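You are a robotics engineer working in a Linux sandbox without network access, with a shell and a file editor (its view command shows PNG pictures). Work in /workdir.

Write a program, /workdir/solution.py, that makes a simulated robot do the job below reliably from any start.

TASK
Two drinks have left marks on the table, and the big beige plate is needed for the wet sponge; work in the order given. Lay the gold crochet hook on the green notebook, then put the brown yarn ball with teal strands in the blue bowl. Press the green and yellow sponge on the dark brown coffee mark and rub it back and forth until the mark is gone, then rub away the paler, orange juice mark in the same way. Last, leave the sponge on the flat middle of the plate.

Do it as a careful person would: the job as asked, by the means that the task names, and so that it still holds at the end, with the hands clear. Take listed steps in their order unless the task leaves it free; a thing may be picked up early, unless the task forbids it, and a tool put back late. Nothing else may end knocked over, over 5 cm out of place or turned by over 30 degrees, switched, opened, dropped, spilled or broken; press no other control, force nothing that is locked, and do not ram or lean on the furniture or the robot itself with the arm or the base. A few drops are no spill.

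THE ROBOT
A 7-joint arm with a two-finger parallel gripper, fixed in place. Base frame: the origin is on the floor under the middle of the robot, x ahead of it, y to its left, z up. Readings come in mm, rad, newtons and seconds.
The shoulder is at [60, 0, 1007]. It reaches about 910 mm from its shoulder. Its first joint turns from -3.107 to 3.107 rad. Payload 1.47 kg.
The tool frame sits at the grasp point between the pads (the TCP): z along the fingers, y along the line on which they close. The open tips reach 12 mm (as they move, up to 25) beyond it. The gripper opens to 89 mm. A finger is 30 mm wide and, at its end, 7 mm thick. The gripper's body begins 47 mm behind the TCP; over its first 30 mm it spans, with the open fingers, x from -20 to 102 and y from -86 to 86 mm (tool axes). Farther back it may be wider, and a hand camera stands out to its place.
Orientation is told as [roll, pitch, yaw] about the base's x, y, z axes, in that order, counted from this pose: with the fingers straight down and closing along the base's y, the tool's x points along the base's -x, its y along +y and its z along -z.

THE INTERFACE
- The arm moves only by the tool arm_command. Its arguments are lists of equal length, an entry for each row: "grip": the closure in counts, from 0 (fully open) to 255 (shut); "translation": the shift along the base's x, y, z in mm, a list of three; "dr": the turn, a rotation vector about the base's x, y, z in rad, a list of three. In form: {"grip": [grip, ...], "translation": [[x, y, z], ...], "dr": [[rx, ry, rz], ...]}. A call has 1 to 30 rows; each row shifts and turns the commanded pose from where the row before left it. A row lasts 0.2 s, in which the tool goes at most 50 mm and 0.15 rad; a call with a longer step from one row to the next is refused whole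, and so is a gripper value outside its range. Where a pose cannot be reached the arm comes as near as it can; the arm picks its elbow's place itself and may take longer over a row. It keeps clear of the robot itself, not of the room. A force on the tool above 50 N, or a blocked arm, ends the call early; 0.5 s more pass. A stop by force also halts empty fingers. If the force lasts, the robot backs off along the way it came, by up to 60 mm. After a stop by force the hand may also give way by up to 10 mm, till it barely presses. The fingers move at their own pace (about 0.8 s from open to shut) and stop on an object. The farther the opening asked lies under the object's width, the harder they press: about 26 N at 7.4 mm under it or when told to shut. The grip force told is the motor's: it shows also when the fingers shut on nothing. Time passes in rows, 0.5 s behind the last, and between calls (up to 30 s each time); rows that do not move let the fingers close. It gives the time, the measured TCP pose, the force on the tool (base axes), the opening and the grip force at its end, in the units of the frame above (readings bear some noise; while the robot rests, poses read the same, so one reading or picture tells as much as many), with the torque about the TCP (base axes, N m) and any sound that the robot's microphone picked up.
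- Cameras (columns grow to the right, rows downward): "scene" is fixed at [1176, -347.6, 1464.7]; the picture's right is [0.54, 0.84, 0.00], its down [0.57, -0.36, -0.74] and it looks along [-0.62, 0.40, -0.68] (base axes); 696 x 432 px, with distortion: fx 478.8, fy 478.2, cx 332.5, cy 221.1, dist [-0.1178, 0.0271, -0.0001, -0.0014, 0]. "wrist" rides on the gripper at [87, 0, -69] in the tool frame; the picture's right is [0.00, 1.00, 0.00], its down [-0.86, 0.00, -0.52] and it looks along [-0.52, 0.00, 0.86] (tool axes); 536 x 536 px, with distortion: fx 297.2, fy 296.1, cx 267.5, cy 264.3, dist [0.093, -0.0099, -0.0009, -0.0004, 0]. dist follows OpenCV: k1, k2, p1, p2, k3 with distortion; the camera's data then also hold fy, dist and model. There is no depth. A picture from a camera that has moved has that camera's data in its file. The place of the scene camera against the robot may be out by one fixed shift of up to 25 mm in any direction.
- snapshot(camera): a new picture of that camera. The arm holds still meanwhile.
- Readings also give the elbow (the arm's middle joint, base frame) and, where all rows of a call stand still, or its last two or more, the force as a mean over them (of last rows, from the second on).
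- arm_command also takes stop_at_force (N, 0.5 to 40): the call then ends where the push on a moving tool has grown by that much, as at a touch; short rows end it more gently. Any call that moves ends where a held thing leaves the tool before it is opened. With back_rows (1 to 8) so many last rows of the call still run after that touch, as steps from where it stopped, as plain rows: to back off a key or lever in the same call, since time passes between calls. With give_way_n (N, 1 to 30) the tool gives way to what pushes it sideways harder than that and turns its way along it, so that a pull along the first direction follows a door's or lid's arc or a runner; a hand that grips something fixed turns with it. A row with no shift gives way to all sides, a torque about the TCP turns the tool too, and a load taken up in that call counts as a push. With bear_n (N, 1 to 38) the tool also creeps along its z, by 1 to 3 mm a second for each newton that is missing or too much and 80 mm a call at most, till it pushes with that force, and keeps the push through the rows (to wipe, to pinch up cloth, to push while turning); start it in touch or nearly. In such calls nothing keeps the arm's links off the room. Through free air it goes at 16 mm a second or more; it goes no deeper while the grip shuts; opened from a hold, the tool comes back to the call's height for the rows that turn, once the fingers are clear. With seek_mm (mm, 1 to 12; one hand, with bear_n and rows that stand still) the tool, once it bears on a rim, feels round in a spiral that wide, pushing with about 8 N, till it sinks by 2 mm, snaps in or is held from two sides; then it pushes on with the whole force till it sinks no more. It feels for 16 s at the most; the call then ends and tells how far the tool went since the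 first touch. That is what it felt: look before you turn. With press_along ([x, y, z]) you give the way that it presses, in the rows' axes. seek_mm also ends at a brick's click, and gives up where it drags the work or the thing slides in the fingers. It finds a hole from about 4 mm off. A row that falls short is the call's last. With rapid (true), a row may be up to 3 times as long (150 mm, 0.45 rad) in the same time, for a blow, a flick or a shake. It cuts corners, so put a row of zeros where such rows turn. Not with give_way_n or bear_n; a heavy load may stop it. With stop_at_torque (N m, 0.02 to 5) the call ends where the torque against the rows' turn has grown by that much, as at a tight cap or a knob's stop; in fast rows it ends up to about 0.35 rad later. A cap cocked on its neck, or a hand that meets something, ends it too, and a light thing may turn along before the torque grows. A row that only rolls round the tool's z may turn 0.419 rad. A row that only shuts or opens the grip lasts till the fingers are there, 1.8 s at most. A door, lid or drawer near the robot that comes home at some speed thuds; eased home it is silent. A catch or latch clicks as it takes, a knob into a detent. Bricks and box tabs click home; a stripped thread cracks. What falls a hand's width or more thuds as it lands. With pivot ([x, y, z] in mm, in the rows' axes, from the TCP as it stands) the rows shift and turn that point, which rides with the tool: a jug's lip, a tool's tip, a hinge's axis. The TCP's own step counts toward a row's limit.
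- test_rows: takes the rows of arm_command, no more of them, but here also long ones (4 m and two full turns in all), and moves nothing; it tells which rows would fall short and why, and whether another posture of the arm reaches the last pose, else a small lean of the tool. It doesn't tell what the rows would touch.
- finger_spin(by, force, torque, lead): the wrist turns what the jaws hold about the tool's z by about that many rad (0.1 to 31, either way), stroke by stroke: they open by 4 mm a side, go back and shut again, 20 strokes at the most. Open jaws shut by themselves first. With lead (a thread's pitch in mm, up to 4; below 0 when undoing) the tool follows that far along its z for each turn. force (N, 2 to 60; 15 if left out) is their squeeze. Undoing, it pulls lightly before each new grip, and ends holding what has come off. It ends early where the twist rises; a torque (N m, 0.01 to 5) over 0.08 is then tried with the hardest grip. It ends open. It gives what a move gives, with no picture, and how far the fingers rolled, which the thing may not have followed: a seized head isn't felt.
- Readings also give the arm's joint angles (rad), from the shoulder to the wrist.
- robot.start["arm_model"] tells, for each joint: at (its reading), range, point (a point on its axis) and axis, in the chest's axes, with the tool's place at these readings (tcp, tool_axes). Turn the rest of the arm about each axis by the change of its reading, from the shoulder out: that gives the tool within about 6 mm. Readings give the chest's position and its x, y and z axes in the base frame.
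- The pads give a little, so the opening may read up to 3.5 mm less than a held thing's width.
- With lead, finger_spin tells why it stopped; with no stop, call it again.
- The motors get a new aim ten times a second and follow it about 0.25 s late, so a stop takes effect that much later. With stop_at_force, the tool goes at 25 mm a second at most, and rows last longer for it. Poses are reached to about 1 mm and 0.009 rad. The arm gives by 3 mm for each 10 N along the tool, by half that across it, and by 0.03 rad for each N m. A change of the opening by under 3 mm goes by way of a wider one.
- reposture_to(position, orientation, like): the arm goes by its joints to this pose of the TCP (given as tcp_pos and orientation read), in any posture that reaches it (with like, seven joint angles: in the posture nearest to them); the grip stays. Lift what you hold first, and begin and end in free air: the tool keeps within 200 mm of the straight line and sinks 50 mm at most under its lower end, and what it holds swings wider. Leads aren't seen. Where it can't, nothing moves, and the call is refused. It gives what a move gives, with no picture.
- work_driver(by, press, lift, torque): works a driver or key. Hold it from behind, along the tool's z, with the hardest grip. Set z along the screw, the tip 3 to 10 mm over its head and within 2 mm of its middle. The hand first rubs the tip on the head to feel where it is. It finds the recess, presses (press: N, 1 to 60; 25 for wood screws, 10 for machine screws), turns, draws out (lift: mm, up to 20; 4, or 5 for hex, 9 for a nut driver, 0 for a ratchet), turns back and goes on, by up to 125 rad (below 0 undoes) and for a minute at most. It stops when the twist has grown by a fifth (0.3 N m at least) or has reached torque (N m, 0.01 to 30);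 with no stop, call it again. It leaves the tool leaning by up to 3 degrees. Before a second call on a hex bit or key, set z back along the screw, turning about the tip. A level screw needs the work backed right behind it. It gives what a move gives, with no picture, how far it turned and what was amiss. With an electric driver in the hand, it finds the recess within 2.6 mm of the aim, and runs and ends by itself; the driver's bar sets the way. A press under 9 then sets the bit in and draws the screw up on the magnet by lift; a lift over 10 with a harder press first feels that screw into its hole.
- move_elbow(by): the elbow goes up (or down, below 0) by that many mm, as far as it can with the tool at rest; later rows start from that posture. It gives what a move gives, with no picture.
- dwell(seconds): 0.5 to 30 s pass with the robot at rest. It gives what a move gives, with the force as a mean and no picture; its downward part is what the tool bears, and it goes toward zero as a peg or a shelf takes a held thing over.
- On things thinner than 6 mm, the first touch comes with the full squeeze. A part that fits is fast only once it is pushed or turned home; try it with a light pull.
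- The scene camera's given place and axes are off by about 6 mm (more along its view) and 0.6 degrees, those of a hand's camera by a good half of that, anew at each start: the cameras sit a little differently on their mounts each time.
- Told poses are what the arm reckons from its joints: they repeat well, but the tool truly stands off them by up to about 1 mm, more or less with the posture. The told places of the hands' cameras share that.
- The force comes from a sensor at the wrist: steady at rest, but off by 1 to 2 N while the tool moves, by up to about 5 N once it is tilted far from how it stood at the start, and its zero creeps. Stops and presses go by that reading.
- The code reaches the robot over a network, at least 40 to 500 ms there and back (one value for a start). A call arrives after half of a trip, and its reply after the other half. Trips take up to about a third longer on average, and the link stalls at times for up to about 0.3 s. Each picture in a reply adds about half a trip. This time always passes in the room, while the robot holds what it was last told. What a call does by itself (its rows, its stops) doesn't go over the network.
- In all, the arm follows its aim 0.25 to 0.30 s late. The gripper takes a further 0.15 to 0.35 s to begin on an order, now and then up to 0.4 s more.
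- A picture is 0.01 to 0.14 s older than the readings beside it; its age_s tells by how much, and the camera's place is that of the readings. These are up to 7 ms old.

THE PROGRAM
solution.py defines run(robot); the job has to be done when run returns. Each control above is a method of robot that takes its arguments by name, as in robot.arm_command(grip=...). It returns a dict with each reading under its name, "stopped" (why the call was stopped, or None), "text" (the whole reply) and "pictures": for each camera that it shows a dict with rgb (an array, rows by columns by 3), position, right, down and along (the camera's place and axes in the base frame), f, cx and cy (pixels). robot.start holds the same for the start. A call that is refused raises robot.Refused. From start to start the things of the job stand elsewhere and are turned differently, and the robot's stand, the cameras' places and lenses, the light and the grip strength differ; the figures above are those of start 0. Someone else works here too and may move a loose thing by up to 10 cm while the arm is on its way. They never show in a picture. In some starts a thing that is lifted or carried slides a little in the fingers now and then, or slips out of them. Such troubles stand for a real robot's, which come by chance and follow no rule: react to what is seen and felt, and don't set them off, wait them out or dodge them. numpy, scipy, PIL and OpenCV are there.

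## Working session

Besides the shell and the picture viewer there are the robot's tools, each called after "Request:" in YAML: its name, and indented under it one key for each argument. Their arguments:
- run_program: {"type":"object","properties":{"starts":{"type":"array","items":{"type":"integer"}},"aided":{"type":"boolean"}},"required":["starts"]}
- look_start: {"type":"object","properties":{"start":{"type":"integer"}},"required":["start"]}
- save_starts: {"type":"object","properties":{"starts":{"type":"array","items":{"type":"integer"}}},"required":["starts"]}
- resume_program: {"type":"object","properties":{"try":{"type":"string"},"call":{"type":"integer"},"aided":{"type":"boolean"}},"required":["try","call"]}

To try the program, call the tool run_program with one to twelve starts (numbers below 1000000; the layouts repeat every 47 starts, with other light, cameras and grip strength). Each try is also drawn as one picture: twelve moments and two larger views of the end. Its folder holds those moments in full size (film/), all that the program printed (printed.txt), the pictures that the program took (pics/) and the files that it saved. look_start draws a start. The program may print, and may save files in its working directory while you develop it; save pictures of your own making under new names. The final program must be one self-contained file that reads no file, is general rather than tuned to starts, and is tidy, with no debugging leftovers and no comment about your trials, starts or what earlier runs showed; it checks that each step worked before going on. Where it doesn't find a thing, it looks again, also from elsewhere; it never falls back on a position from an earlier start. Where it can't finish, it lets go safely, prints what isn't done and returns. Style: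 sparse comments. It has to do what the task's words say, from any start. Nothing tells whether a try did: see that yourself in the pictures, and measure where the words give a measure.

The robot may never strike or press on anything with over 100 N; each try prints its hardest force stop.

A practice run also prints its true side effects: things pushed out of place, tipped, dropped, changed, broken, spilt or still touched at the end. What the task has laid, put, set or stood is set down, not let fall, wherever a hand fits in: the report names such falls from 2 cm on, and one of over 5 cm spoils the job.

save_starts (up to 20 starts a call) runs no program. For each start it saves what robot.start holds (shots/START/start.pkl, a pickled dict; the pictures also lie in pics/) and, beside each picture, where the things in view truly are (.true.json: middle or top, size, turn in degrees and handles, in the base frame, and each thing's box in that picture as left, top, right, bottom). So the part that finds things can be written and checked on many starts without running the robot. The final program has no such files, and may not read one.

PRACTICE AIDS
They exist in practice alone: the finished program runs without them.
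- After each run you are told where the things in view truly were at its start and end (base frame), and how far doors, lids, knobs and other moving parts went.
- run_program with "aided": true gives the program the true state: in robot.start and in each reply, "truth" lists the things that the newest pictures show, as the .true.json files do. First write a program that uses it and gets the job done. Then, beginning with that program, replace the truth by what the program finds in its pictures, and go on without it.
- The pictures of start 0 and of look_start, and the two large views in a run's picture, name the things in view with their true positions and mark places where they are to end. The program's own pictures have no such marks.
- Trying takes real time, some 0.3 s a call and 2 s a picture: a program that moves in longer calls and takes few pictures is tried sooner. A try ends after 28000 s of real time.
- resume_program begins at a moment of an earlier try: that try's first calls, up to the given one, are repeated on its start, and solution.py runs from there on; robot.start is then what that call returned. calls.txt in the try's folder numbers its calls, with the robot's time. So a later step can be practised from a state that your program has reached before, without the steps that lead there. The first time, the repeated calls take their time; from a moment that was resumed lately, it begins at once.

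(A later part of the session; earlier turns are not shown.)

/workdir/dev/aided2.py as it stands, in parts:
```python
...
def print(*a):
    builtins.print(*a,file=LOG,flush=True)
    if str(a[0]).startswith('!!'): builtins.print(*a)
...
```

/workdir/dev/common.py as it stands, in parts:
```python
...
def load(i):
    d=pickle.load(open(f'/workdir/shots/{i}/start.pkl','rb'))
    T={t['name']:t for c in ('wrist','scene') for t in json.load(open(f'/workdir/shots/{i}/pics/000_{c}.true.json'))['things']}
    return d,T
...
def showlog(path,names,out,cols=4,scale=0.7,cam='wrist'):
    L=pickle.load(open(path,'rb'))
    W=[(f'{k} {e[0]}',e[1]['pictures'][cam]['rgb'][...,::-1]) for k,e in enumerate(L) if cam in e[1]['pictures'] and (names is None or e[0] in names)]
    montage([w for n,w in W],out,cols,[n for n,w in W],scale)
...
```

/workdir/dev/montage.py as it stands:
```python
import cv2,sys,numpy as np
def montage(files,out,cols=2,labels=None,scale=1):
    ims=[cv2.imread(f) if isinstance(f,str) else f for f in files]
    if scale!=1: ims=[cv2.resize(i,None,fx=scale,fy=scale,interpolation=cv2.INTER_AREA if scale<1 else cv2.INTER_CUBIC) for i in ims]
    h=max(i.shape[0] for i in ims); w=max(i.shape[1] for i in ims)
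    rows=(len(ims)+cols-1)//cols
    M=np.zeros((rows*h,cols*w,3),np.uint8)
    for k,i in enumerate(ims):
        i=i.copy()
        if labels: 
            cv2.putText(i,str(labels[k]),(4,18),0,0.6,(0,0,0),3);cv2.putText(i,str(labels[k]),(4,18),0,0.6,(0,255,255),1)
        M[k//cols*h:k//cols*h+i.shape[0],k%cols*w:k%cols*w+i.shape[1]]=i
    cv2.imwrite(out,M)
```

```bash
cd /workdir && ls dev && cat dev/part1.py
```

```text
aided1.py
aided2.py
colors.py
common.py
evalvis.py
exp_base.py
montage.py
part1.py
"""Clears the plate, rubs two drink marks off the table and leaves the sponge on the plate.

Lengths are in mm and angles in rad, in the robot's base frame.
"""
from itertools import product
from types import SimpleNamespace as Thing

import cv2
import numpy as np
from scipy import ndimage
from scipy.spatial.transform import Rotation

UP = np.array([0.0, 0.0, 1.0])
DESK_HEIGHT = 740.0  # a first guess only: the table is measured before anything is touched
WORK_RADIUS = 1000.0

PLATE_RADIUS, PLATE_FLAT, PLATE_FLOOR, PLATE_RIM = 130.0, 70.0, 9.0, 26.0
BOWL_RADIUS, BOWL_FLOOR, BOWL_RIM = 57.0, 7.0, 50.0
BALL_RADIUS = 39.0
HOOK_LENGTH, HOOK_RADIUS = 153.0, 3.0
NOTEBOOK_SIZE = (210.0, 148.0, 13.0)
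SPONGE_SIZE = (96.0, 66.0, 32.0)

# Ranges of hue, saturation and value, with the table top as white.
TINTS = {
    "beige": ((22, 40), (0.14, 0.60), (0.45, 9)),
    "blue": ((186, 210), (0.12, 0.48), (0.15, 9)),
    "green": ((100, 142), (0.20, 0.75), (0.18, 0.85)),
    "yellow": ((43, 68), (0.35, 0.90), (0.30, 9)),
    "gold": ((27, 50), (0.52, 1.00), (0.25, 9)),
    "brown": ((3, 24), (0.14, 0.62), (0.08, 0.95)),
    "teal": ((60, 178), (0.05, 0.30), (0.15, 0.95)),
    "stain": ((18, 48), (0.25, 1.00), (0.25, 9)),
    "white": ((0, 360), (0.00, 0.11), (0.55, 9)),
}


def wrap(angle):
    return (angle + np.pi) % (2 * np.pi) - np.pi


def unit(angle):
    return np.array([np.cos(angle), np.sin(angle), 0.0])


def level(point, z):
    return np.array([point[0], point[1], z], float)


def apart(a, b):
    return float(np.hypot(a[0] - b[0], a[1] - b[1]))


def ring(inner, outer):
    n = int(np.ceil(outer))
    r = np.hypot(*np.mgrid[-n:n + 1, -n:n + 1])
    return ((r >= inner) & (r <= outer)).astype(np.uint8)


def colour_cast(rgb):
    """The colour of the table top, which is the brightest large surface in view."""
    pixels = cv2.blur(rgb, (5, 5)).reshape(-1, 3).astype(np.float32) + 1
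    pixels = pixels[pixels.max(1) <= max(250, np.median(pixels.max(1)))]
    bright = pixels[pixels.min(1) >= np.percentile(pixels.min(1), 85)]
    return np.median(bright / bright[:, 1:2], axis=0)


class View:
    """A picture with its camera's geometry and its colours balanced."""

    def __init__(self, picture, cast=None, shift=0.0, hidden=()):
        self.eye = np.array(picture["position"], float) + shift
        self.axes = np.array([picture[k] for k in ("right", "down", "along")], float)
        self.focal = np.array([picture["f"], picture.get("fy", picture["f"])], float)
        self.middle = np.array([picture["cx"], picture["cy"]], float)
        self.dist = np.array(picture.get("dist", [0] * 5), float)
        raw = np.asarray(picture["rgb"])
        self.cast = colour_cast(raw) if cast is None else cast
        self.glare = raw.max(2) >= 253
        rgb = cv2.GaussianBlur(raw.astype(np.float32), (0, 0), 0.8) / self.cast
        self.rgb = (rgb / max(np.percentile(rgb.min(2), 92), 1.0)).astype(np.float32)
        self.hsv = cv2.cvtColor(self.rgb, cv2.COLOR_RGB2HSV)
        self.clear = np.ones(raw.shape[:2], np.float32)
        for solid in hidden:
            pixels = self.project(solid, wide=True)
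            cv2.fillConvexPoly(self.clear, cv2.convexHull(pixels.astype(np.int32)), 0)

    def tint(self, *names):
        masks = [cv2.inRange(self.hsv, *zip(*TINTS[name])) > 0 for name in names]
        return np.any(masks, axis=0) * self.clear

    def project(self, points, wide=False):
        local = (np.asarray(points, float) - self.eye) @ self.axes.T
        depth = np.maximum(local[..., 2], 1.0)
        x, y = local[..., 0] / depth, local[..., 1] / depth
        k1, k2, p1, p2, k3 = self.dist
        r2 = np.minimum(x * x + y * y, 2.0)
        gain = 1 + k1 * r2 + k2 * r2 ** 2 + k3 * r2 ** 3
        bent = np.stack([x * gain + 2 * p1 * x * y + p2 * (r2 + 2 * x * x),
                         y * gain + p1 * (r2 + 2 * y * y) + 2 * p2 * x * y], -1)
        pixels = bent * self.focal + self.middle
        if not wide:
            pixels[r2 >= 2.0] = -10
        return pixels.astype(np.float32)

    def sample(self, image, points):
        """The image's values where these points (a 2-D array of them) show; 0 outside."""
        return cv2.remap(image, self.project(points), None, cv2.INTER_LINEAR)

    def slide(self, point, z):
        """The point at height z on the line of sight through the given point."""
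        return self.eye + (point - self.eye) * (z - self.eye[2]) / (point[2] - self.eye[2])

    def plan(self, z, finest=0.0):
        """A level grid of points at height z over all that is in view and near the robot."""
        x, y = np.mgrid[-WORK_RADIUS:WORK_RADIUS:20, -WORK_RADIUS:WORK_RADIUS:20]
        coarse = np.dstack([x, y, np.full(x.shape, z)])
        seen = coarse[(self.sample(self.clear, coarse) > 0) & (np.hypot(x, y) < WORK_RADIUS)]
        seen = seen if len(seen) else coarse[:1, 0]
        step = max(np.median(np.linalg.norm(seen - self.eye, axis=1)) / self.focal[0] / 1.3, finest)
        low, high = seen.min(0) - 40, seen.max(0) + 40
        x, y = np.meshgrid(np.arange(low[0], high[0], step), np.arange(low[1], high[1], step))
        return np.dstack([x, y, np.full(x.shape, z)]), step


def share(mask, clear, kernel):
    """Round each cell: the share of the visible cells that are in the mask, and the share visible."""
    kernel = kernel.astype(np.float32) / kernel.sum()
    seen = cv2.filter2D(clear, -1, kernel, borderType=cv2.BORDER_CONSTANT)
    return cv2.filter2D(mask, -1, kernel, borderType=cv2.BORDER_CONSTANT) / np.maximum(seen, 0.05), seen


def fit_outline(view, mask, centre, radius, normal=UP, free=False):
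    """Fits a circle to the mask's outer edge. Returns centre, radius and the share of it that was seen."""
    u = np.cross(normal, [0.0, 1.0, 0.0])
    u /= np.linalg.norm(u)
    turn = np.linspace(0, 2 * np.pi, 120, endpoint=False)
    flat = np.stack([np.cos(turn), np.sin(turn)], 1)
    basis = np.array([u, np.cross(normal, u)])
    seen = 0.0
    for reach in (0.3 * radius, 12.0, 9.0):
        r = radius + np.arange(-reach - 4, reach + 4, 0.25)
        points = centre + (flat @ basis)[:, None] * r[:, None]
        total = np.cumsum(view.sample(mask, points), axis=1)
        inside = (total[:, 16:-16] - total[:, :-32]) / 16
        outside = (total[:, -1:] - total[:, 16:-16]) / np.arange(len(r) - 17, 15, -1)
        step = inside - np.maximum(outside, (total[:, 32:] - total[:, 16:-16]) / 16)
        good = (step.max(1) > 0.5) & (view.sample(view.clear, points).min(1) > 0.9)
        if good.sum() < 15:
            continue
        edge = r[16:-16][step.argmax(1)]
        spots = flat[good] * edge[good, None]
        offset = np.zeros(2)
        for scale in (10, 6, 4, 3, 2, 2, 2, 2):
            arms = spots - offset
            length = np.linalg.norm(arms, axis=1)
            miss = length - radius
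            weight = 1 / (1 + (miss / scale) ** 2)
            slopes = np.c_[arms / length[:, None], np.full(len(arms), float(free))]
            change = np.linalg.lstsq(slopes * weight[:, None], miss * weight, rcond=0.02)[0]
            offset, radius = offset + change[:2], radius + change[2]
        centre, seen = centre + offset @ basis, float((abs(miss) < 4).sum() / len(turn))
    return centre, radius, seen


def find_dish(view, tint, z, radius, free=False):
    grid, step = view.plan(z, radius / 30)
    tinted = view.tint(tint)
    mask, clear = view.sample(tinted, grid), view.sample(view.clear, grid)
    inner, seen_inner = share(mask, clear, ring(0.70 * radius / step, 0.95 * radius / step))
    outer, seen_outer = share(mask, clear, ring(1.10 * radius / step, 1.35 * radius / step))
    score = (inner - outer) * np.minimum(1, 0.6 + seen_inner) * (np.minimum(seen_inner, seen_outer) > 0.2)
    best = np.unravel_index(score.argmax(), score.shape)
    if score[best] < 0.45:
        return None
    centre, size, seen = fit_outline(view, tinted, grid[best], radius, free=free)
    if seen < 0.2 or abs(size / radius - 1) > 0.25:
        return None
    return Thing(centre=centre, radius=size, seen=seen, whole=seen > 0.5)


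def find_ball(view, ground):
    """`ground` gives the height of what lies under a point."""
    grid, step = view.plan(ground(None) + BALL_RADIUS + 5, 2.0)
    clear, yarn = view.sample(view.clear, grid), view.tint("brown", "teal")
    core = ring(0, 0.85 * BALL_RADIUS / step)
    filled, seen = share(view.sample(yarn, grid), clear, core)
    teal = share(view.sample(view.tint("teal"), grid), clear, core)[0]
    around = share(view.sample(yarn, grid), clear, ring(1.3 * BALL_RADIUS / step, 1.7 * BALL_RADIUS / step))[0]
    value = view.sample(view.hsv[..., 2] * yarn, grid)
    bright = share(value, clear, core)[0] / np.maximum(filled, 0.01)
    score = (filled - around) * ((teal > 0.03) & (teal < 0.6 * filled) & (seen > 0.6) & (bright > 0.3))
    best = np.unravel_index(score.argmax(), score.shape)
    if score[best] < 0.45:
        return None
    centre = grid[best]
    sight = (view.eye - centre) / np.linalg.norm(view.eye - centre)
    gap = ring(0, max(1.5, 4 * view.focal[0] / np.linalg.norm(view.eye - centre)))
    solid = cv2.morphologyEx(yarn, cv2.MORPH_CLOSE, gap)
    centre, size, seen = fit_outline(view, solid, centre, BALL_RADIUS, sight, free=True)
    if not 0.75 < size / BALL_RADIUS < 1.3:
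        return None
    return Thing(centre=view.slide(centre, ground(centre) + BALL_RADIUS), radius=size, seen=seen, whole=seen > 0.5)


def find_slab(view, tint, table, size):
    """The top face of a flat box of this colour and size."""
    grid, step = view.plan(table + size[2], 0.6)
    mask = (view.sample(view.tint(tint), grid) > 0.5).astype(np.uint8)
    mask = cv2.morphologyEx(mask, cv2.MORPH_OPEN, ring(0, 3 / step))
    mask = cv2.morphologyEx(mask, cv2.MORPH_CLOSE, ring(0, 12 / step))
    unseen = cv2.dilate((view.sample(view.clear, grid) < 0.5).astype(np.uint8), ring(0, 3 / step))
    found = []
    for outline in cv2.findContours(mask, cv2.RETR_EXTERNAL, cv2.CHAIN_APPROX_NONE)[0]:
        (x, y), sides, angle = cv2.minAreaRect(outline)
        length, width = (max(sides) + 1) * step, (min(sides) + 1) * step
        area = cv2.contourArea(outline) * step ** 2 / (size[0] * size[1])
        cut = unseen[outline[:, 0, 1], outline[:, 0, 0]].mean()
        miss = max(abs(length / size[0] - 1), abs(width / size[1] - 1))
        if area > 0.35 and length < 1.35 * size[0] and width < 1.35 * size[1]:
            found.append(Thing(centre=grid[0, 0] + [x * step, y * step, 0], sides=(length, width),
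                               angle=np.radians(angle) + (np.pi / 2 if sides[1] > sides[0] else 0),
                               miss=miss + cut, whole=miss < 0.1 and cut < 0.2))
    return min(found, key=lambda slab: slab.miss, default=None)


def find_hook(view, ground, near=None):
    """A thin straight gold line of about the hook's length, with plate, table or notebook beside it."""
    grid, step = view.plan(ground(near) + HOOK_RADIUS, 0.5)
    gold = (view.sample(view.tint("gold"), grid) > 0.4).astype(np.uint8)
    gold[cv2.dilate(cv2.morphologyEx(gold, cv2.MORPH_OPEN, ring(0, 8 / step)), ring(0, 4 / step)) > 0] = 0
    backing = view.tint("beige", "white", "green")
    gold[share(view.sample(backing, grid), view.sample(view.clear, grid), ring(7 / step, 14 / step))[0] < 0.3] = 0
    count, labels = cv2.connectedComponents(gold)
    everything = grid[gold > 0]
    best = None
    for label in np.flatnonzero(np.bincount(labels.ravel())[1:] * step ** 2 > 60) + 1:
        points = grid[labels == label]
        for slack in (7.0, 5.0, 5.0):
            middle = points.mean(0)
            axis = np.linalg.svd(points - middle, full_matrices=False)[2][0]
            side = np.cross(UP, axis)
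            own = (points - middle) @ axis
            run = (everything - middle) @ axis
            points = everything[(abs((everything - middle) @ side) < slack)
                                & (run < own.min() + HOOK_LENGTH + 15) & (run > own.max() - HOOK_LENGTH - 15)]
            if len(points) < 10:
                break
        else:
            run = np.sort((points - middle) @ axis)
            length = run[-1] - run[0] + step
            covered = len(np.unique(np.floor(run / 3))) * 3.0
            width = len(points) * step ** 2 / covered
            line = middle + np.linspace(run[0], run[-1], 60)[:, None] * axis
            flanks = view.sample(backing, np.array([line + 11 * side, line - 11 * side])).mean(1)
            beyond = view.sample(view.tint("gold"), np.array([[line[0] - k * axis, line[-1] + k * axis]
                                                              for k in range(8, 30)])).mean()
            if (covered > 55 and 3.2 < width < 10 and flanks.max() > 0.65 and flanks.min() > 0.2
                    and beyond < 0.2 and (best is None or covered > best.covered)):
                ends = [view.slide(end, ground(end) + HOOK_RADIUS) for end in (line[0], line[-1])]
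                best = Thing(centre=np.mean(ends, 0), ends=ends, covered=covered, width=width, length=length,
                             whole=abs(length - HOOK_LENGTH) < 12)
    return best


def find_marks(view, table):
    """Brownish patches with bare table all round them, the darkest first."""
    grid, step = view.plan(table, 0.8)
    stain = cv2.morphologyEx((view.sample(view.tint("stain"), grid) > 0.5).astype(np.uint8),
                             cv2.MORPH_CLOSE, ring(0, 5 / step))
    white, value = view.sample(view.tint("white"), grid), view.sample(view.rgb.mean(2), grid)
    labels, count = ndimage.label(ndimage.binary_fill_holes(stain))
    marks = []
    for label in range(1, count + 1):
        patch = (labels == label).astype(np.uint8)
        if not 300 < patch.sum() * step ** 2 < 9000:
            continue
        border = cv2.dilate(patch, ring(0, 12 / step)) > cv2.dilate(patch, ring(0, 5 / step))
        thick = cv2.erode(patch, ring(0, 7 / step)) > 0
        if thick.any() and white[border].mean() > 0.85:
            points = grid[patch > 0]
            marks.append(Thing(centre=points.mean(0), points=points, value=float(np.median(value[thick]))))
    return sorted(marks, key=lambda mark: mark.value)


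def corners(x, y, z):
    return np.array(list(product(x, y, z)), float)


def tip_reach(opening):
    """How far the fingertips lie beyond the TCP: their linkage swings them forward as they close."""
    return np.sqrt(55.0 ** 2 - (opening / 2 - 9.0) ** 2) - 30.0


def hand_solids(opening, margin=0.0):
    """The gripper as convex point sets in the tool frame."""
    tip, half = tip_reach(opening) + margin, opening / 2
    solids = [corners((-38 - margin, 38 + margin), (-60, 60), (-55, -47 + margin))]
    for side in (1, -1):
        x = (-15 - margin, 15 + margin)
        inner = side * (half - margin)
        solids.append(corners(x, (inner, side * (half + 7 + margin)), (tip - 20, tip)))
        solids.append(corners(x, (inner, side * (half + 13 + margin)), (tip - 50, tip - 18)))
        solids.append(np.r_[corners(x, (inner, side * (half + 22 + margin)), (tip - 42,)),
                            corners(x, (0, side * (half + 55 + margin)), (-50,))])
    return solids
```

```bash
cd /workdir && cat dev/aided2.py && cat dev/common.py
```

```text
import numpy as np, pickle
from scipy.spatial.transform import Rotation as Rot
UP=np.array([0,0,1.])
import builtins
LOG=open('trace.txt','w')
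def print(*a):
    builtins.print(*a,file=LOG,flush=True)
    if str(a[0]).startswith('!!'): builtins.print(*a)
def wrap(a): return (a+np.pi)%(2*np.pi)-np.pi
def unit(a): return np.array([np.cos(a),np.sin(a),0.])
def attitude(heading,lean):
    return Rot.from_rotvec([lean[1],-lean[0],0]).as_matrix()@Rot.from_rotvec([0,0,heading]).as_matrix()@np.diag([1.,-1,-1])
def counts(mm): return int(np.clip(round(np.interp(mm,[0,18.6,88.9],[255,200,0])),0,255))
class Arm:
    def __init__(s,robot):
        s.robot=robot;s.now=robot.start;s.grip=0;s.T={};s.note(robot.start);s.log=[('start',robot.start,robot.start)]
        s.rel=-s.now['joint angles'][6]
    def note(s,r):
        s.now=r if 'tcp_pos' in r else s.now
        for t in r.get('truth',[]):
            o=s.T.get(t['name'])
            if o and t['name']!=getattr(s,'held',None):
                d=np.array(t.get('centre',t.get('top')))[:2]-o.get('centre',o.get('top'))[:2]
                if np.linalg.norm(d)>10: print('!!MOVED',t['name'],d,'tcp',s.now['tcp_pos'],s.now['t'])
            s.T[t['name']]=t
        return r
    @property
    def p(s): return np.array(s.now['tcp_pos'],float)
    @property
    def R(s): return Rot.from_euler('xyz',s.now['orientation']).as_matrix()@np.diag([-1.,1,-1])
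    def az(s,p): return np.arctan2(p[1],p[0]-60)
    def pose(s):
        R=s.R;z=R[:,2];h=np.hypot(z[0],z[1]);lean=z[:2]/max(h,1e-9)*np.arctan2(h,-z[2])
        x=Rot.from_rotvec([-lean[1],lean[0],0]).apply(R[:,0])
        a=s.az(s.p)
        return a+s.rel+wrap(np.arctan2(x[1],x[0])-a-s.rel),lean
    def send(s,tr,dr=None,**kw):
        n=len(tr);dr=np.zeros((n,3)) if dr is None else dr
        for i in range(0,n,30):
            m=len(tr[i:i+30])
            r=s.note(s.robot.arm_command(grip=[s.grip]*m,translation=np.asarray(tr[i:i+30],float).tolist(),dr=np.asarray(dr[i:i+30],float).tolist(),**kw))
            print('  t',r['t'],r['tcp_pos'],r['orientation'],'F',r['ft_force'],'o',r['opening'],r['grasp_force'],r['stopped'] or '',[k for k in r if k not in s.robot.start and 'allow' not in k])
            if r['stopped']:
                if 'changed by' not in r['stopped']: print('!!STOP',r['stopped'][:70],r['tcp_pos'],r['t'])
                break
        return r
    def go(s,p,heading=None,tilt=None,step=35,**kw):
        h0,l0=s.pose();p0=s.p;p=np.array(p,float);a=s.az(p)
        h1=h0 if heading is None else a+wrap(heading-a)
        l1=l0 if tilt is None else tilt*unit(h1)[:2]
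        n=int(max(1,np.ceil(np.linalg.norm(p-p0)/step),np.ceil((abs(h1-h0)+np.linalg.norm(l1-l0))/0.14)))
        Rs=[attitude(h0+(h1-h0)*k/n,l0+(l1-l0)*k/n) for k in range(n+1)]
        s.rel=h1-a
        return s.send([(p-p0)/n]*n,[Rot.from_matrix(b@a_.T).as_rotvec() for a_,b in zip(Rs,Rs[1:])],**kw)
    def jaws(s,c,n=1):
        s.grip=c;return s.send(np.zeros((n,3)))
    def touch(s,depth,force=3,step=1.):
        n=int(np.ceil(depth/step));return s.send([-UP*step]*n,stop_at_force=force)
    def snap(s,name,cam='wrist'):
        r=s.note(s.robot.snapshot(camera=cam));s.log.append((name,r,s.now))
        print(name,s.T.get(getattr(s,'held',None),{}).get('centre'))
    def at(s,n): t=s.T[n];return np.array(t.get('centre',t.get('top')),float)
def run(robot):
    A=Arm(robot)
    try: job(A)
    finally: pickle.dump(A.log,open('log.pkl','wb'))

def look(A,p,h,name,heading=None):
    a=A.az(p) if heading is None else heading
    q=np.array([p[0],p[1],740+h-103])-(41+0.15*h)*unit(a)
    if A.p[2]<q[2]-20: A.go([*A.p[:2],max(min(q[2],900),A.p[2])])
    A.go(q,a,0.54);A.snap(name)
def near(A,n):
    return np.linalg.norm(A.at(n)-A.p)<(85 if 'hook' in n else 40)
def job(A):
    A.held=None
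    pl=A.at('stoneware plate') if 'stoneware plate' in A.T else A.at('yarn ball');sp=A.at('sponge')
    c=(pl+sp)/2;a=A.az(c)
    A.go([*(c-130*unit(a))[:2],A.p[2]])
    look(A,sp-60*unit(A.az(sp)),400,'over');A.snap('over','scene')
    look(A,pl,330,'plate')
    th=0.5
    for k in range(3):
        A.grip=counts(22)
        for j in range(3):
            h=A.at('crochet hook');ha=np.radians(A.T['crochet hook']['yaw'])
            if abs(wrap(ha-A.az(h)))>np.pi/2: ha+=np.pi
            u=unit(ha);R=attitude(ha,th*u[:2]);corner=h-64*u;corner[2]-=5;tcp=corner-25*R[:,2]+15*R[:,0]
            A.go(tcp+90*UP+10*u,ha,th);A.snap('hook');A.go(tcp-50*R[:,2]+8*UP);A.snap('hook2')
            if np.linalg.norm(A.at('crochet hook')-h)<4: break
        A.go(tcp+9*UP);A.touch(16);A.send([UP*0.7]);A.jaws(255);A.held='crochet hook'
        A.go(A.p-30*R[:,2],step=10);A.go(A.p+UP*100);A.snap('hooklift')
        nb=A.at('pattern notebook');a=A.az(nb)
        A.go([*(np.array([60,0,0])+620*unit(a))[:2],A.p[2]],a,th);A.snap('nb0');A.snap('nb0','scene')
        for j in range(3):
            nb=A.at('pattern notebook');a=A.az(nb);corner=nb-75*unit(a);corner[2]=753
            R=attitude(a,th*unit(a)[:2]);tcp=corner-25*R[:,2]+15*R[:,0]
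            A.go([*tcp[:2],A.p[2]],a,th);A.snap('nb');A.go(tcp+50*UP);A.snap('nb2')
            if np.linalg.norm(A.at('pattern notebook')-nb)<6: break
        if not near(A,'crochet hook'):
            print('!!LOST hook',A.at('crochet hook'));A.held=None;A.snap('lost','scene');look(A,A.at('crochet hook'),330,'lost');continue
        A.go(tcp+10*UP);A.touch(18);A.send([UP*0.7]);A.jaws(counts(22));A.snap('rel');A.held=None
        A.go(A.p+UP*130-20*unit(a));A.snap('hookdone');A.snap('hookdone','scene');break
    for k in range(3):
        A.grip=0;look(A,A.at('yarn ball'),300,'ball0');th=0.3
        for j in range(3):
            b=A.at('yarn ball');a=A.az(b);R=attitude(a,th*unit(a)[:2])
            A.go(b-110*R[:,2],a,th);A.snap('ball');A.go(b-65*R[:,2]);A.snap('ball2')
            if np.linalg.norm(A.at('yarn ball')-b)<3: break
        A.go(b-8*R[:,2],step=12);A.jaws(counts(35));A.held='yarn ball';A.jaws(counts(35),2);A.snap('ballgrip')
        A.go(A.p+UP*20,step=6);A.go(A.p+UP*70);A.snap('balllift')
        th=0.4
        for j in range(3):
            A.snap('bowl0','scene');bo=A.at('bead bowl') if 'bead bowl' in A.T else sp;a=A.az(bo);bo[2]=747+39;R=attitude(a,th*unit(a)[:2])
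            A.go([*(bo-75*unit(a))[:2],885],a,th);A.snap('bowl');A.go(bo-12*R[:,2]+70*UP);A.snap('bowl2')
            if np.linalg.norm((A.at('bead bowl')-bo)[:2])<3: break
        if not near(A,'yarn ball'):
            print('!!LOST ball',A.at('yarn ball'));A.held=None;A.snap('lost','scene');A.go([*A.p[:2],900]);continue
        A.go(bo-12*R[:,2]+20*UP);A.touch(28,2);A.snap('bowl3')
        A.jaws(counts(68));A.grip=counts(82);A.send([UP*4]*3+[UP*0]*2);A.snap('bowlrel')
        A.go(A.p-50*R[:,2],step=10);A.held=None;A.grip=0;look(A,bo,260,'balldone');A.snap('balldone','scene');break
    ra=np.radians(A.T['stoneware plate']['yaw']);room=lambda x,y:np.array([*(pl+(x-579)*unit(ra)+(y-447)*unit(ra+np.pi/2))[:2],0])
    hd=ra+np.pi/2;th=0.25
    todo=[room(373,330),room(255,337)]
    look(A,(todo[0]+todo[1])/2,300,'marks')
    for k in range(4):
        A.grip=0;look(A,A.at('sponge'),280,'sponge0')
        for j in range(3):
            sp=A.at('sponge');C=np.array(A.T['sponge']['corners'])[:,:2];e=[C[1]-C[0],C[2]-C[1]];e=max(e,key=np.linalg.norm);sa=np.arctan2(e[1],e[0]);a=A.az(sp)
            if abs(wrap(sa-a))>np.pi/2: sa+=np.pi
            R=attitude(sa,th*unit(sa)[:2]);tcp=np.array([sp[0],sp[1],773])-12*R[:,2]*[1,1,0]
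            A.go(tcp+110*UP-10*unit(sa),sa,th);A.snap('sponge');A.go(tcp+50*UP);A.snap('sponge2')
            if np.linalg.norm(A.at('sponge')-sp)<4: break
        A.go(tcp,step=12);A.jaws(counts(24));A.held='sponge';A.jaws(counts(24),2);A.snap('spgrip')
        A.go(A.p+UP*80);A.snap('splift')
        while todo and near(A,'sponge'):
            m=todo[0];lk=m-70*unit(hd)+UP*(tcp[2]+100);side=unit(hd+np.pi/2)
            A.go(lk,hd,th);A.snap('mark')
            if not near(A,'sponge'): break
            for k in range(4):
                A.go(m+UP*(tcp[2]+14)-3*unit(hd));A.touch(16,2)
                v=unit(hd)*20;w=side*14
                A.send([v,-v,-v,v,v+w,-v,-v,v,v,-v,-v,v,v-w,-v-w,-v,v,v,-v,-v,v,v,-v+w],bear_n=(10 if len(todo)==2 else 6))
                A.go(A.p+UP*30);A.go(lk);A.snap('mark')
            todo.pop(0)
        for j in range(3):
            pl2=A.at('stoneware plate');a=A.az(pl2)
            A.go([*(pl2-60*unit(a))[:2],tcp[2]+110],a,th);A.snap('plate2');A.go([*(pl2-5*unit(a))[:2],tcp[2]+60]);A.snap('plate3')
            if np.linalg.norm((A.at('stoneware plate')-pl2)[:2])<4: break
        if not near(A,'sponge'):
            print('!!LOST sponge',A.at('sponge'));A.held=None;A.snap('lost','scene');continue
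        A.go([*(pl2-5*unit(a))[:2],tcp[2]+24]);A.touch(18,2);A.jaws(0);A.go(A.p+60*UP-10*unit(a));look(A,pl2,300,'end');A.snap('end','scene');break
import pickle,json,numpy as np,cv2,sys
sys.path.insert(0,'/workdir/dev')
from montage import montage
def load(i):
    d=pickle.load(open(f'/workdir/shots/{i}/start.pkl','rb'))
    T={t['name']:t for c in ('wrist','scene') for t in json.load(open(f'/workdir/shots/{i}/pics/000_{c}.true.json'))['things']}
    return d,T
def project(p,P):
    P=np.asarray(P,float)-np.asarray(p['position'])
    x=P@np.asarray(p['right']);y=P@np.asarray(p['down']);z=P@np.asarray(p['along'])
    x=x/z;y=y/z;k1,k2,p1,p2,k3=p['dist'];r=x*x+y*y
    g=1+k1*r+k2*r*r+k3*r**3
    return np.stack([p['f']*(x*g+2*p1*x*y+p2*(r+2*x*x))+p['cx'],p['fy']*(y*g+p1*(r+2*y*y)+2*p2*x*y)+p['cy']],-1)
def rays(p,uv):
    K=np.array([[p['f'],0,p['cx']],[0,p['fy'],p['cy']],[0,0,1]])
    n=cv2.undistortPoints(np.asarray(uv,float).reshape(-1,1,2),K,np.asarray(p['dist'],float)).reshape(-1,2)
    d=n[:,:1]*np.asarray(p['right'])+n[:,1:]*np.asarray(p['down'])+np.asarray(p['along'])
    return d/np.linalg.norm(d,axis=1,keepdims=True)
def room(T):
    h=T['crochet hook'];a=np.radians(h['yaw']-82)
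    R=np.array([[np.cos(a),-np.sin(a),0],[np.sin(a),np.cos(a),0],[0,0,1]])
    t=np.array(h['centre'])-R@np.array([623,445,754.])
    return R,t
def showlog(path,names,out,cols=4,scale=0.7,cam='wrist'):
    L=pickle.load(open(path,'rb'))
    W=[(f'{k} {e[0]}',e[1]['pictures'][cam]['rgb'][...,::-1]) for k,e in enumerate(L) if cam in e[1]['pictures'] and (names is None or e[0] in names)]
    montage([w for n,w in W],out,cols,[n for n,w in W],scale)
from scipy.spatial.transform import Rotation as Rot
import glob
def toolR(r): return Rot.from_euler('xyz',r['orientation']).as_matrix()@np.diag([-1.,1,-1])
def truth(e): return {t['name']:t for t in e[1].get('truth',[])}
```

```bash
cd /workdir && cat dev/evalvis.py && ls runs && cat dev/montage.py
```

```text
import sys,time; sys.path.insert(0,'/workdir/dev')
from common import *
import part1 as V
from collections import defaultdict
E=defaultdict(list)
at=lambda t:np.array(t.get('centre',t.get('top')),float)
def mkview(e,cast,held=None):
    R=toolR(e[2]);p=np.array(e[2]['tcp_pos']);w=e[2]['opening']
    S=V.hand_solids(w,4)
    if held=='ball': S.append(V.corners((-42,42),(-w/2-3,w/2+3),(-25,50)))
    if held=='sponge': S.append(V.corners((-60,62),(-38,38),(-8,55)))
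    return V.View(e[1]['pictures']['wrist'],cast,hidden=[s@R.T+p for s in S])
def grounder(T0):
    R,t=room(T0);pl=R@[579,447,0]+t;nb=at(T0['pattern notebook'])
    def g(p):
        if p is None: return 740.
        r=V.apart(p,pl)
        if r<130: return 749+max(0,r-70)*17/60
        return 753. if V.apart(p,nb)<95 else 740.
    return g,pl
def rec(k,f,true,tag):
    if f is None: E[k].append((tag,None));return
    E[k].append((tag,np.r_[(f.centre-true)[:2],f.whole,getattr(f,'radius',getattr(f,'length',0)),getattr(f,'seen',getattr(f,'width',0)),getattr(f,'sides',(0,0))]))
def report():
    for k,v in E.items():
        a=np.array([x for _,x in v if x is not None]);miss=[t for t,x in v if x is None]
        if not len(a): print(k,'none found',len(v));continue
        d=np.hypot(a[:,0],a[:,1]);w=a[:,2]>0
        print('%-16s n%d err med %.1f max %.1f(%s) whole %d'%(k,len(v),np.median(d),d.max(),[t for t,x in v if x is not None][d.argmax()],w.sum()),' '.join('%.1f..%.1f'%(a[:,j].min(),a[:,j].max()) if j!=4 else '%.2f..%.2f'%(a[:,j].min(),a[:,j].max()) for j in range(3,7) if a[:,j].any()),'MISS '+str(miss[:8]) if miss else '')
if __name__=='__main__':
  t0=time.time()
  if 's' in sys.argv[1]:
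    for i in range(32):
        d,T=load(i);v=V.View(d['pictures']['scene']);g,pl=grounder(T)
        p=V.find_dish(v,'beige',766,130);rec('S plate',p,pl,i)
        v=V.View(d['pictures']['scene'],shift=V.level(pl-p.centre,0))
        if 'bead bowl' in T: rec('S bowl',V.find_dish(v,'blue',790,57),at(T['bead bowl']),i)
        rec('S nb',V.find_slab(v,'green',740,V.NOTEBOOK_SIZE),at(T['pattern notebook']),i)
        rec('S sponge',V.find_slab(v,'green',740,V.SPONGE_SIZE),at(T['sponge']),i)
        rec('S ball',V.find_ball(v,g),at(T['yarn ball']),i);rec('S hook',V.find_hook(v,g,pl),at(T['crochet hook']),i)
        m=V.find_marks(v,740);R,t=room(T)
        for k,q in enumerate(([373,330,0],[255,337,0])):
            f=m[k] if len(m)==2 else None
            if f: f.whole=1;f.radius=f.value*100
            rec('S mark%d'%k,f,R@q+t,(i,len(m)))
  if 'w' in sys.argv[1]:
    for f in sorted(glob.glob('/workdir/runs/00[78]*/log.pkl')):
        L=pickle.load(open(f,'rb'));T0=truth(L[0]);g,pl=grounder(T0);s=f.split('start')[1].split('/')[0];R,t=room(T0)
        cast=V.colour_cast([e for e in L if e[0]=='plate'][0][1]['pictures']['wrist']['rgb'])
        for k,e in enumerate(L[1:],1):
            n=e[0];T=truth(e);tag=f'{s}.{k}'
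            if 'wrist' not in e[1]['pictures'] or n=='mark': continue
            v=mkview(e,cast,'ball' if n in('bowl','bowl2','bowl3') else 'sponge' if n in('plate2','plate3') else None)
            if n in('plate','ball0','end'): rec('plate free '+n,V.find_dish(v,'beige',766,130,True),pl,tag)
            if n in('plate2','plate3'): rec('plate '+n,V.find_dish(v,'beige',766,130),pl,tag)
            if n in('plate','ball0','ball','ball2','hook','hook2','balldone') and 'yarn ball' in T: rec('ball '+n,V.find_ball(v,g),at(T['yarn ball']),tag)
            if n in('plate','hook','hook2','hookdone','lost'): rec('hook '+n,V.find_hook(v,g,at(T['crochet hook'])),at(T['crochet hook']),tag)
            if n in('bowl','bowl2','bowl3','balldone'): rec('bowl '+n,V.find_dish(v,'blue',790,57),at(T['bead bowl']),tag)
            if n in('nb0','nb','nb2','hookdone'): rec('nb '+n,V.find_slab(v,'green',740,V.NOTEBOOK_SIZE),at(T['pattern notebook']),tag)
            if n in('sponge0','sponge','sponge2','end'): rec('sponge '+n,V.find_slab(v,'green',749 if n=='end' else 740,V.SPONGE_SIZE),at(T['sponge']),tag)
            if n in('marks','sponge0','balldone','end','ball0'):
                h=V.find_hook(v,g)
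                if h and ('crochet hook' not in T or V.apart(h.centre,at(T['crochet hook']))>60): print('false hook',tag,n,h.length,h.width)
            if n in('marks','hookdone','end'):
                b=V.find_ball(v,g)
                if b and ('yarn ball' not in T or V.apart(b.centre,at(T['yarn ball']))>30): print('false ball',tag,n)
            if n=='marks':
                m=V.find_marks(v,740)
                for j,q in enumerate(([373,330,0],[255,337,0])):
                    x=m[j] if len(m)==2 else None
                    if x: x.whole=1;x.radius=x.value*100
                    rec('mark%d'%j,x,R@q+t,(tag,len(m)))
  report();print(time.time()-t0)
003_start1
004_start1
005_start1
006_start1
007_start2
007_start3
007_start5
007_start6
008_start12
008_start14
008_start16
008_start19
008_start21
008_start22
008_start23
008_start8
import cv2,sys,numpy as np
def montage(files,out,cols=2,labels=None,scale=1):
    ims=[cv2.imread(f) if isinstance(f,str) else f for f in files]
    if scale!=1: ims=[cv2.resize(i,None,fx=scale,fy=scale,interpolation=cv2.INTER_AREA if scale<1 else cv2.INTER_CUBIC) for i in ims]
    h=max(i.shape[0] for i in ims); w=max(i.shape[1] for i in ims)
    rows=(len(ims)+cols-1)//cols
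    M=np.zeros((rows*h,cols*w,3),np.uint8)
    for k,i in enumerate(ims):
        i=i.copy()
        if labels: 
            cv2.putText(i,str(labels[k]),(4,18),0,0.6,(0,0,0),3);cv2.putText(i,str(labels[k]),(4,18),0,0.6,(0,255,255),1)
        M[k//cols*h:k//cols*h+i.shape[0],k%cols*w:k%cols*w+i.shape[1]]=i
    cv2.imwrite(out,M)
```

View /workdir/start0/pics/000_scene.png

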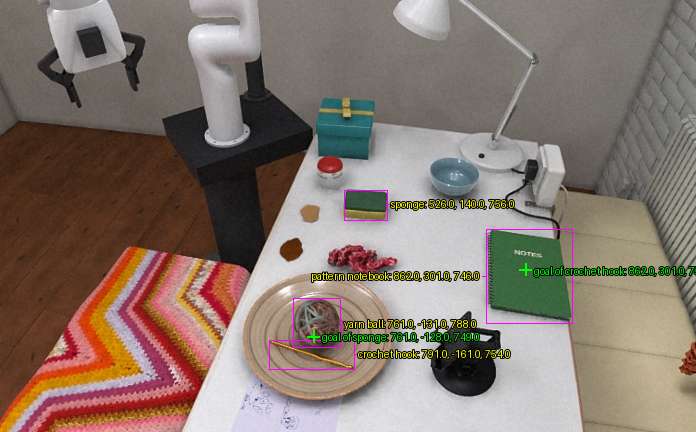

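```bash
cd /workdir && python -c "
import sys;sys.path.insert(0,'dev')
from common import *
L=pickle.load(open('runs/008_start12/log.pkl','rb'))
print([e[0] for e in L if 'wrist' in e[1]['pictures']])
showlog('runs/008_start12/log.pkl',['over','plate','hook','hook2','hooklift','nb','rel','hookdone','ball','ball2','bowl','balldone','marks','sponge','splift','plate2'],'viz/a.png',4,0.62)
"
```

```text
['start', 'over', 'plate', 'hook', 'hook2', 'hooklift', 'nb0', 'nb', 'nb2', 'rel', 'hookdone', 'ball0', 'ball', 'ball2', 'ballgrip', 'balllift', 'bowl', 'bowl2', 'bowl3', 'bowlrel', 'balldone', 'marks', 'sponge0', 'sponge', 'sponge2', 'spgrip', 'splift', 'mark', 'mark', 'mark', 'mark', 'mark', 'mark', 'mark', 'mark', 'mark', 'mark', 'plate2', 'plate3', 'end']
```

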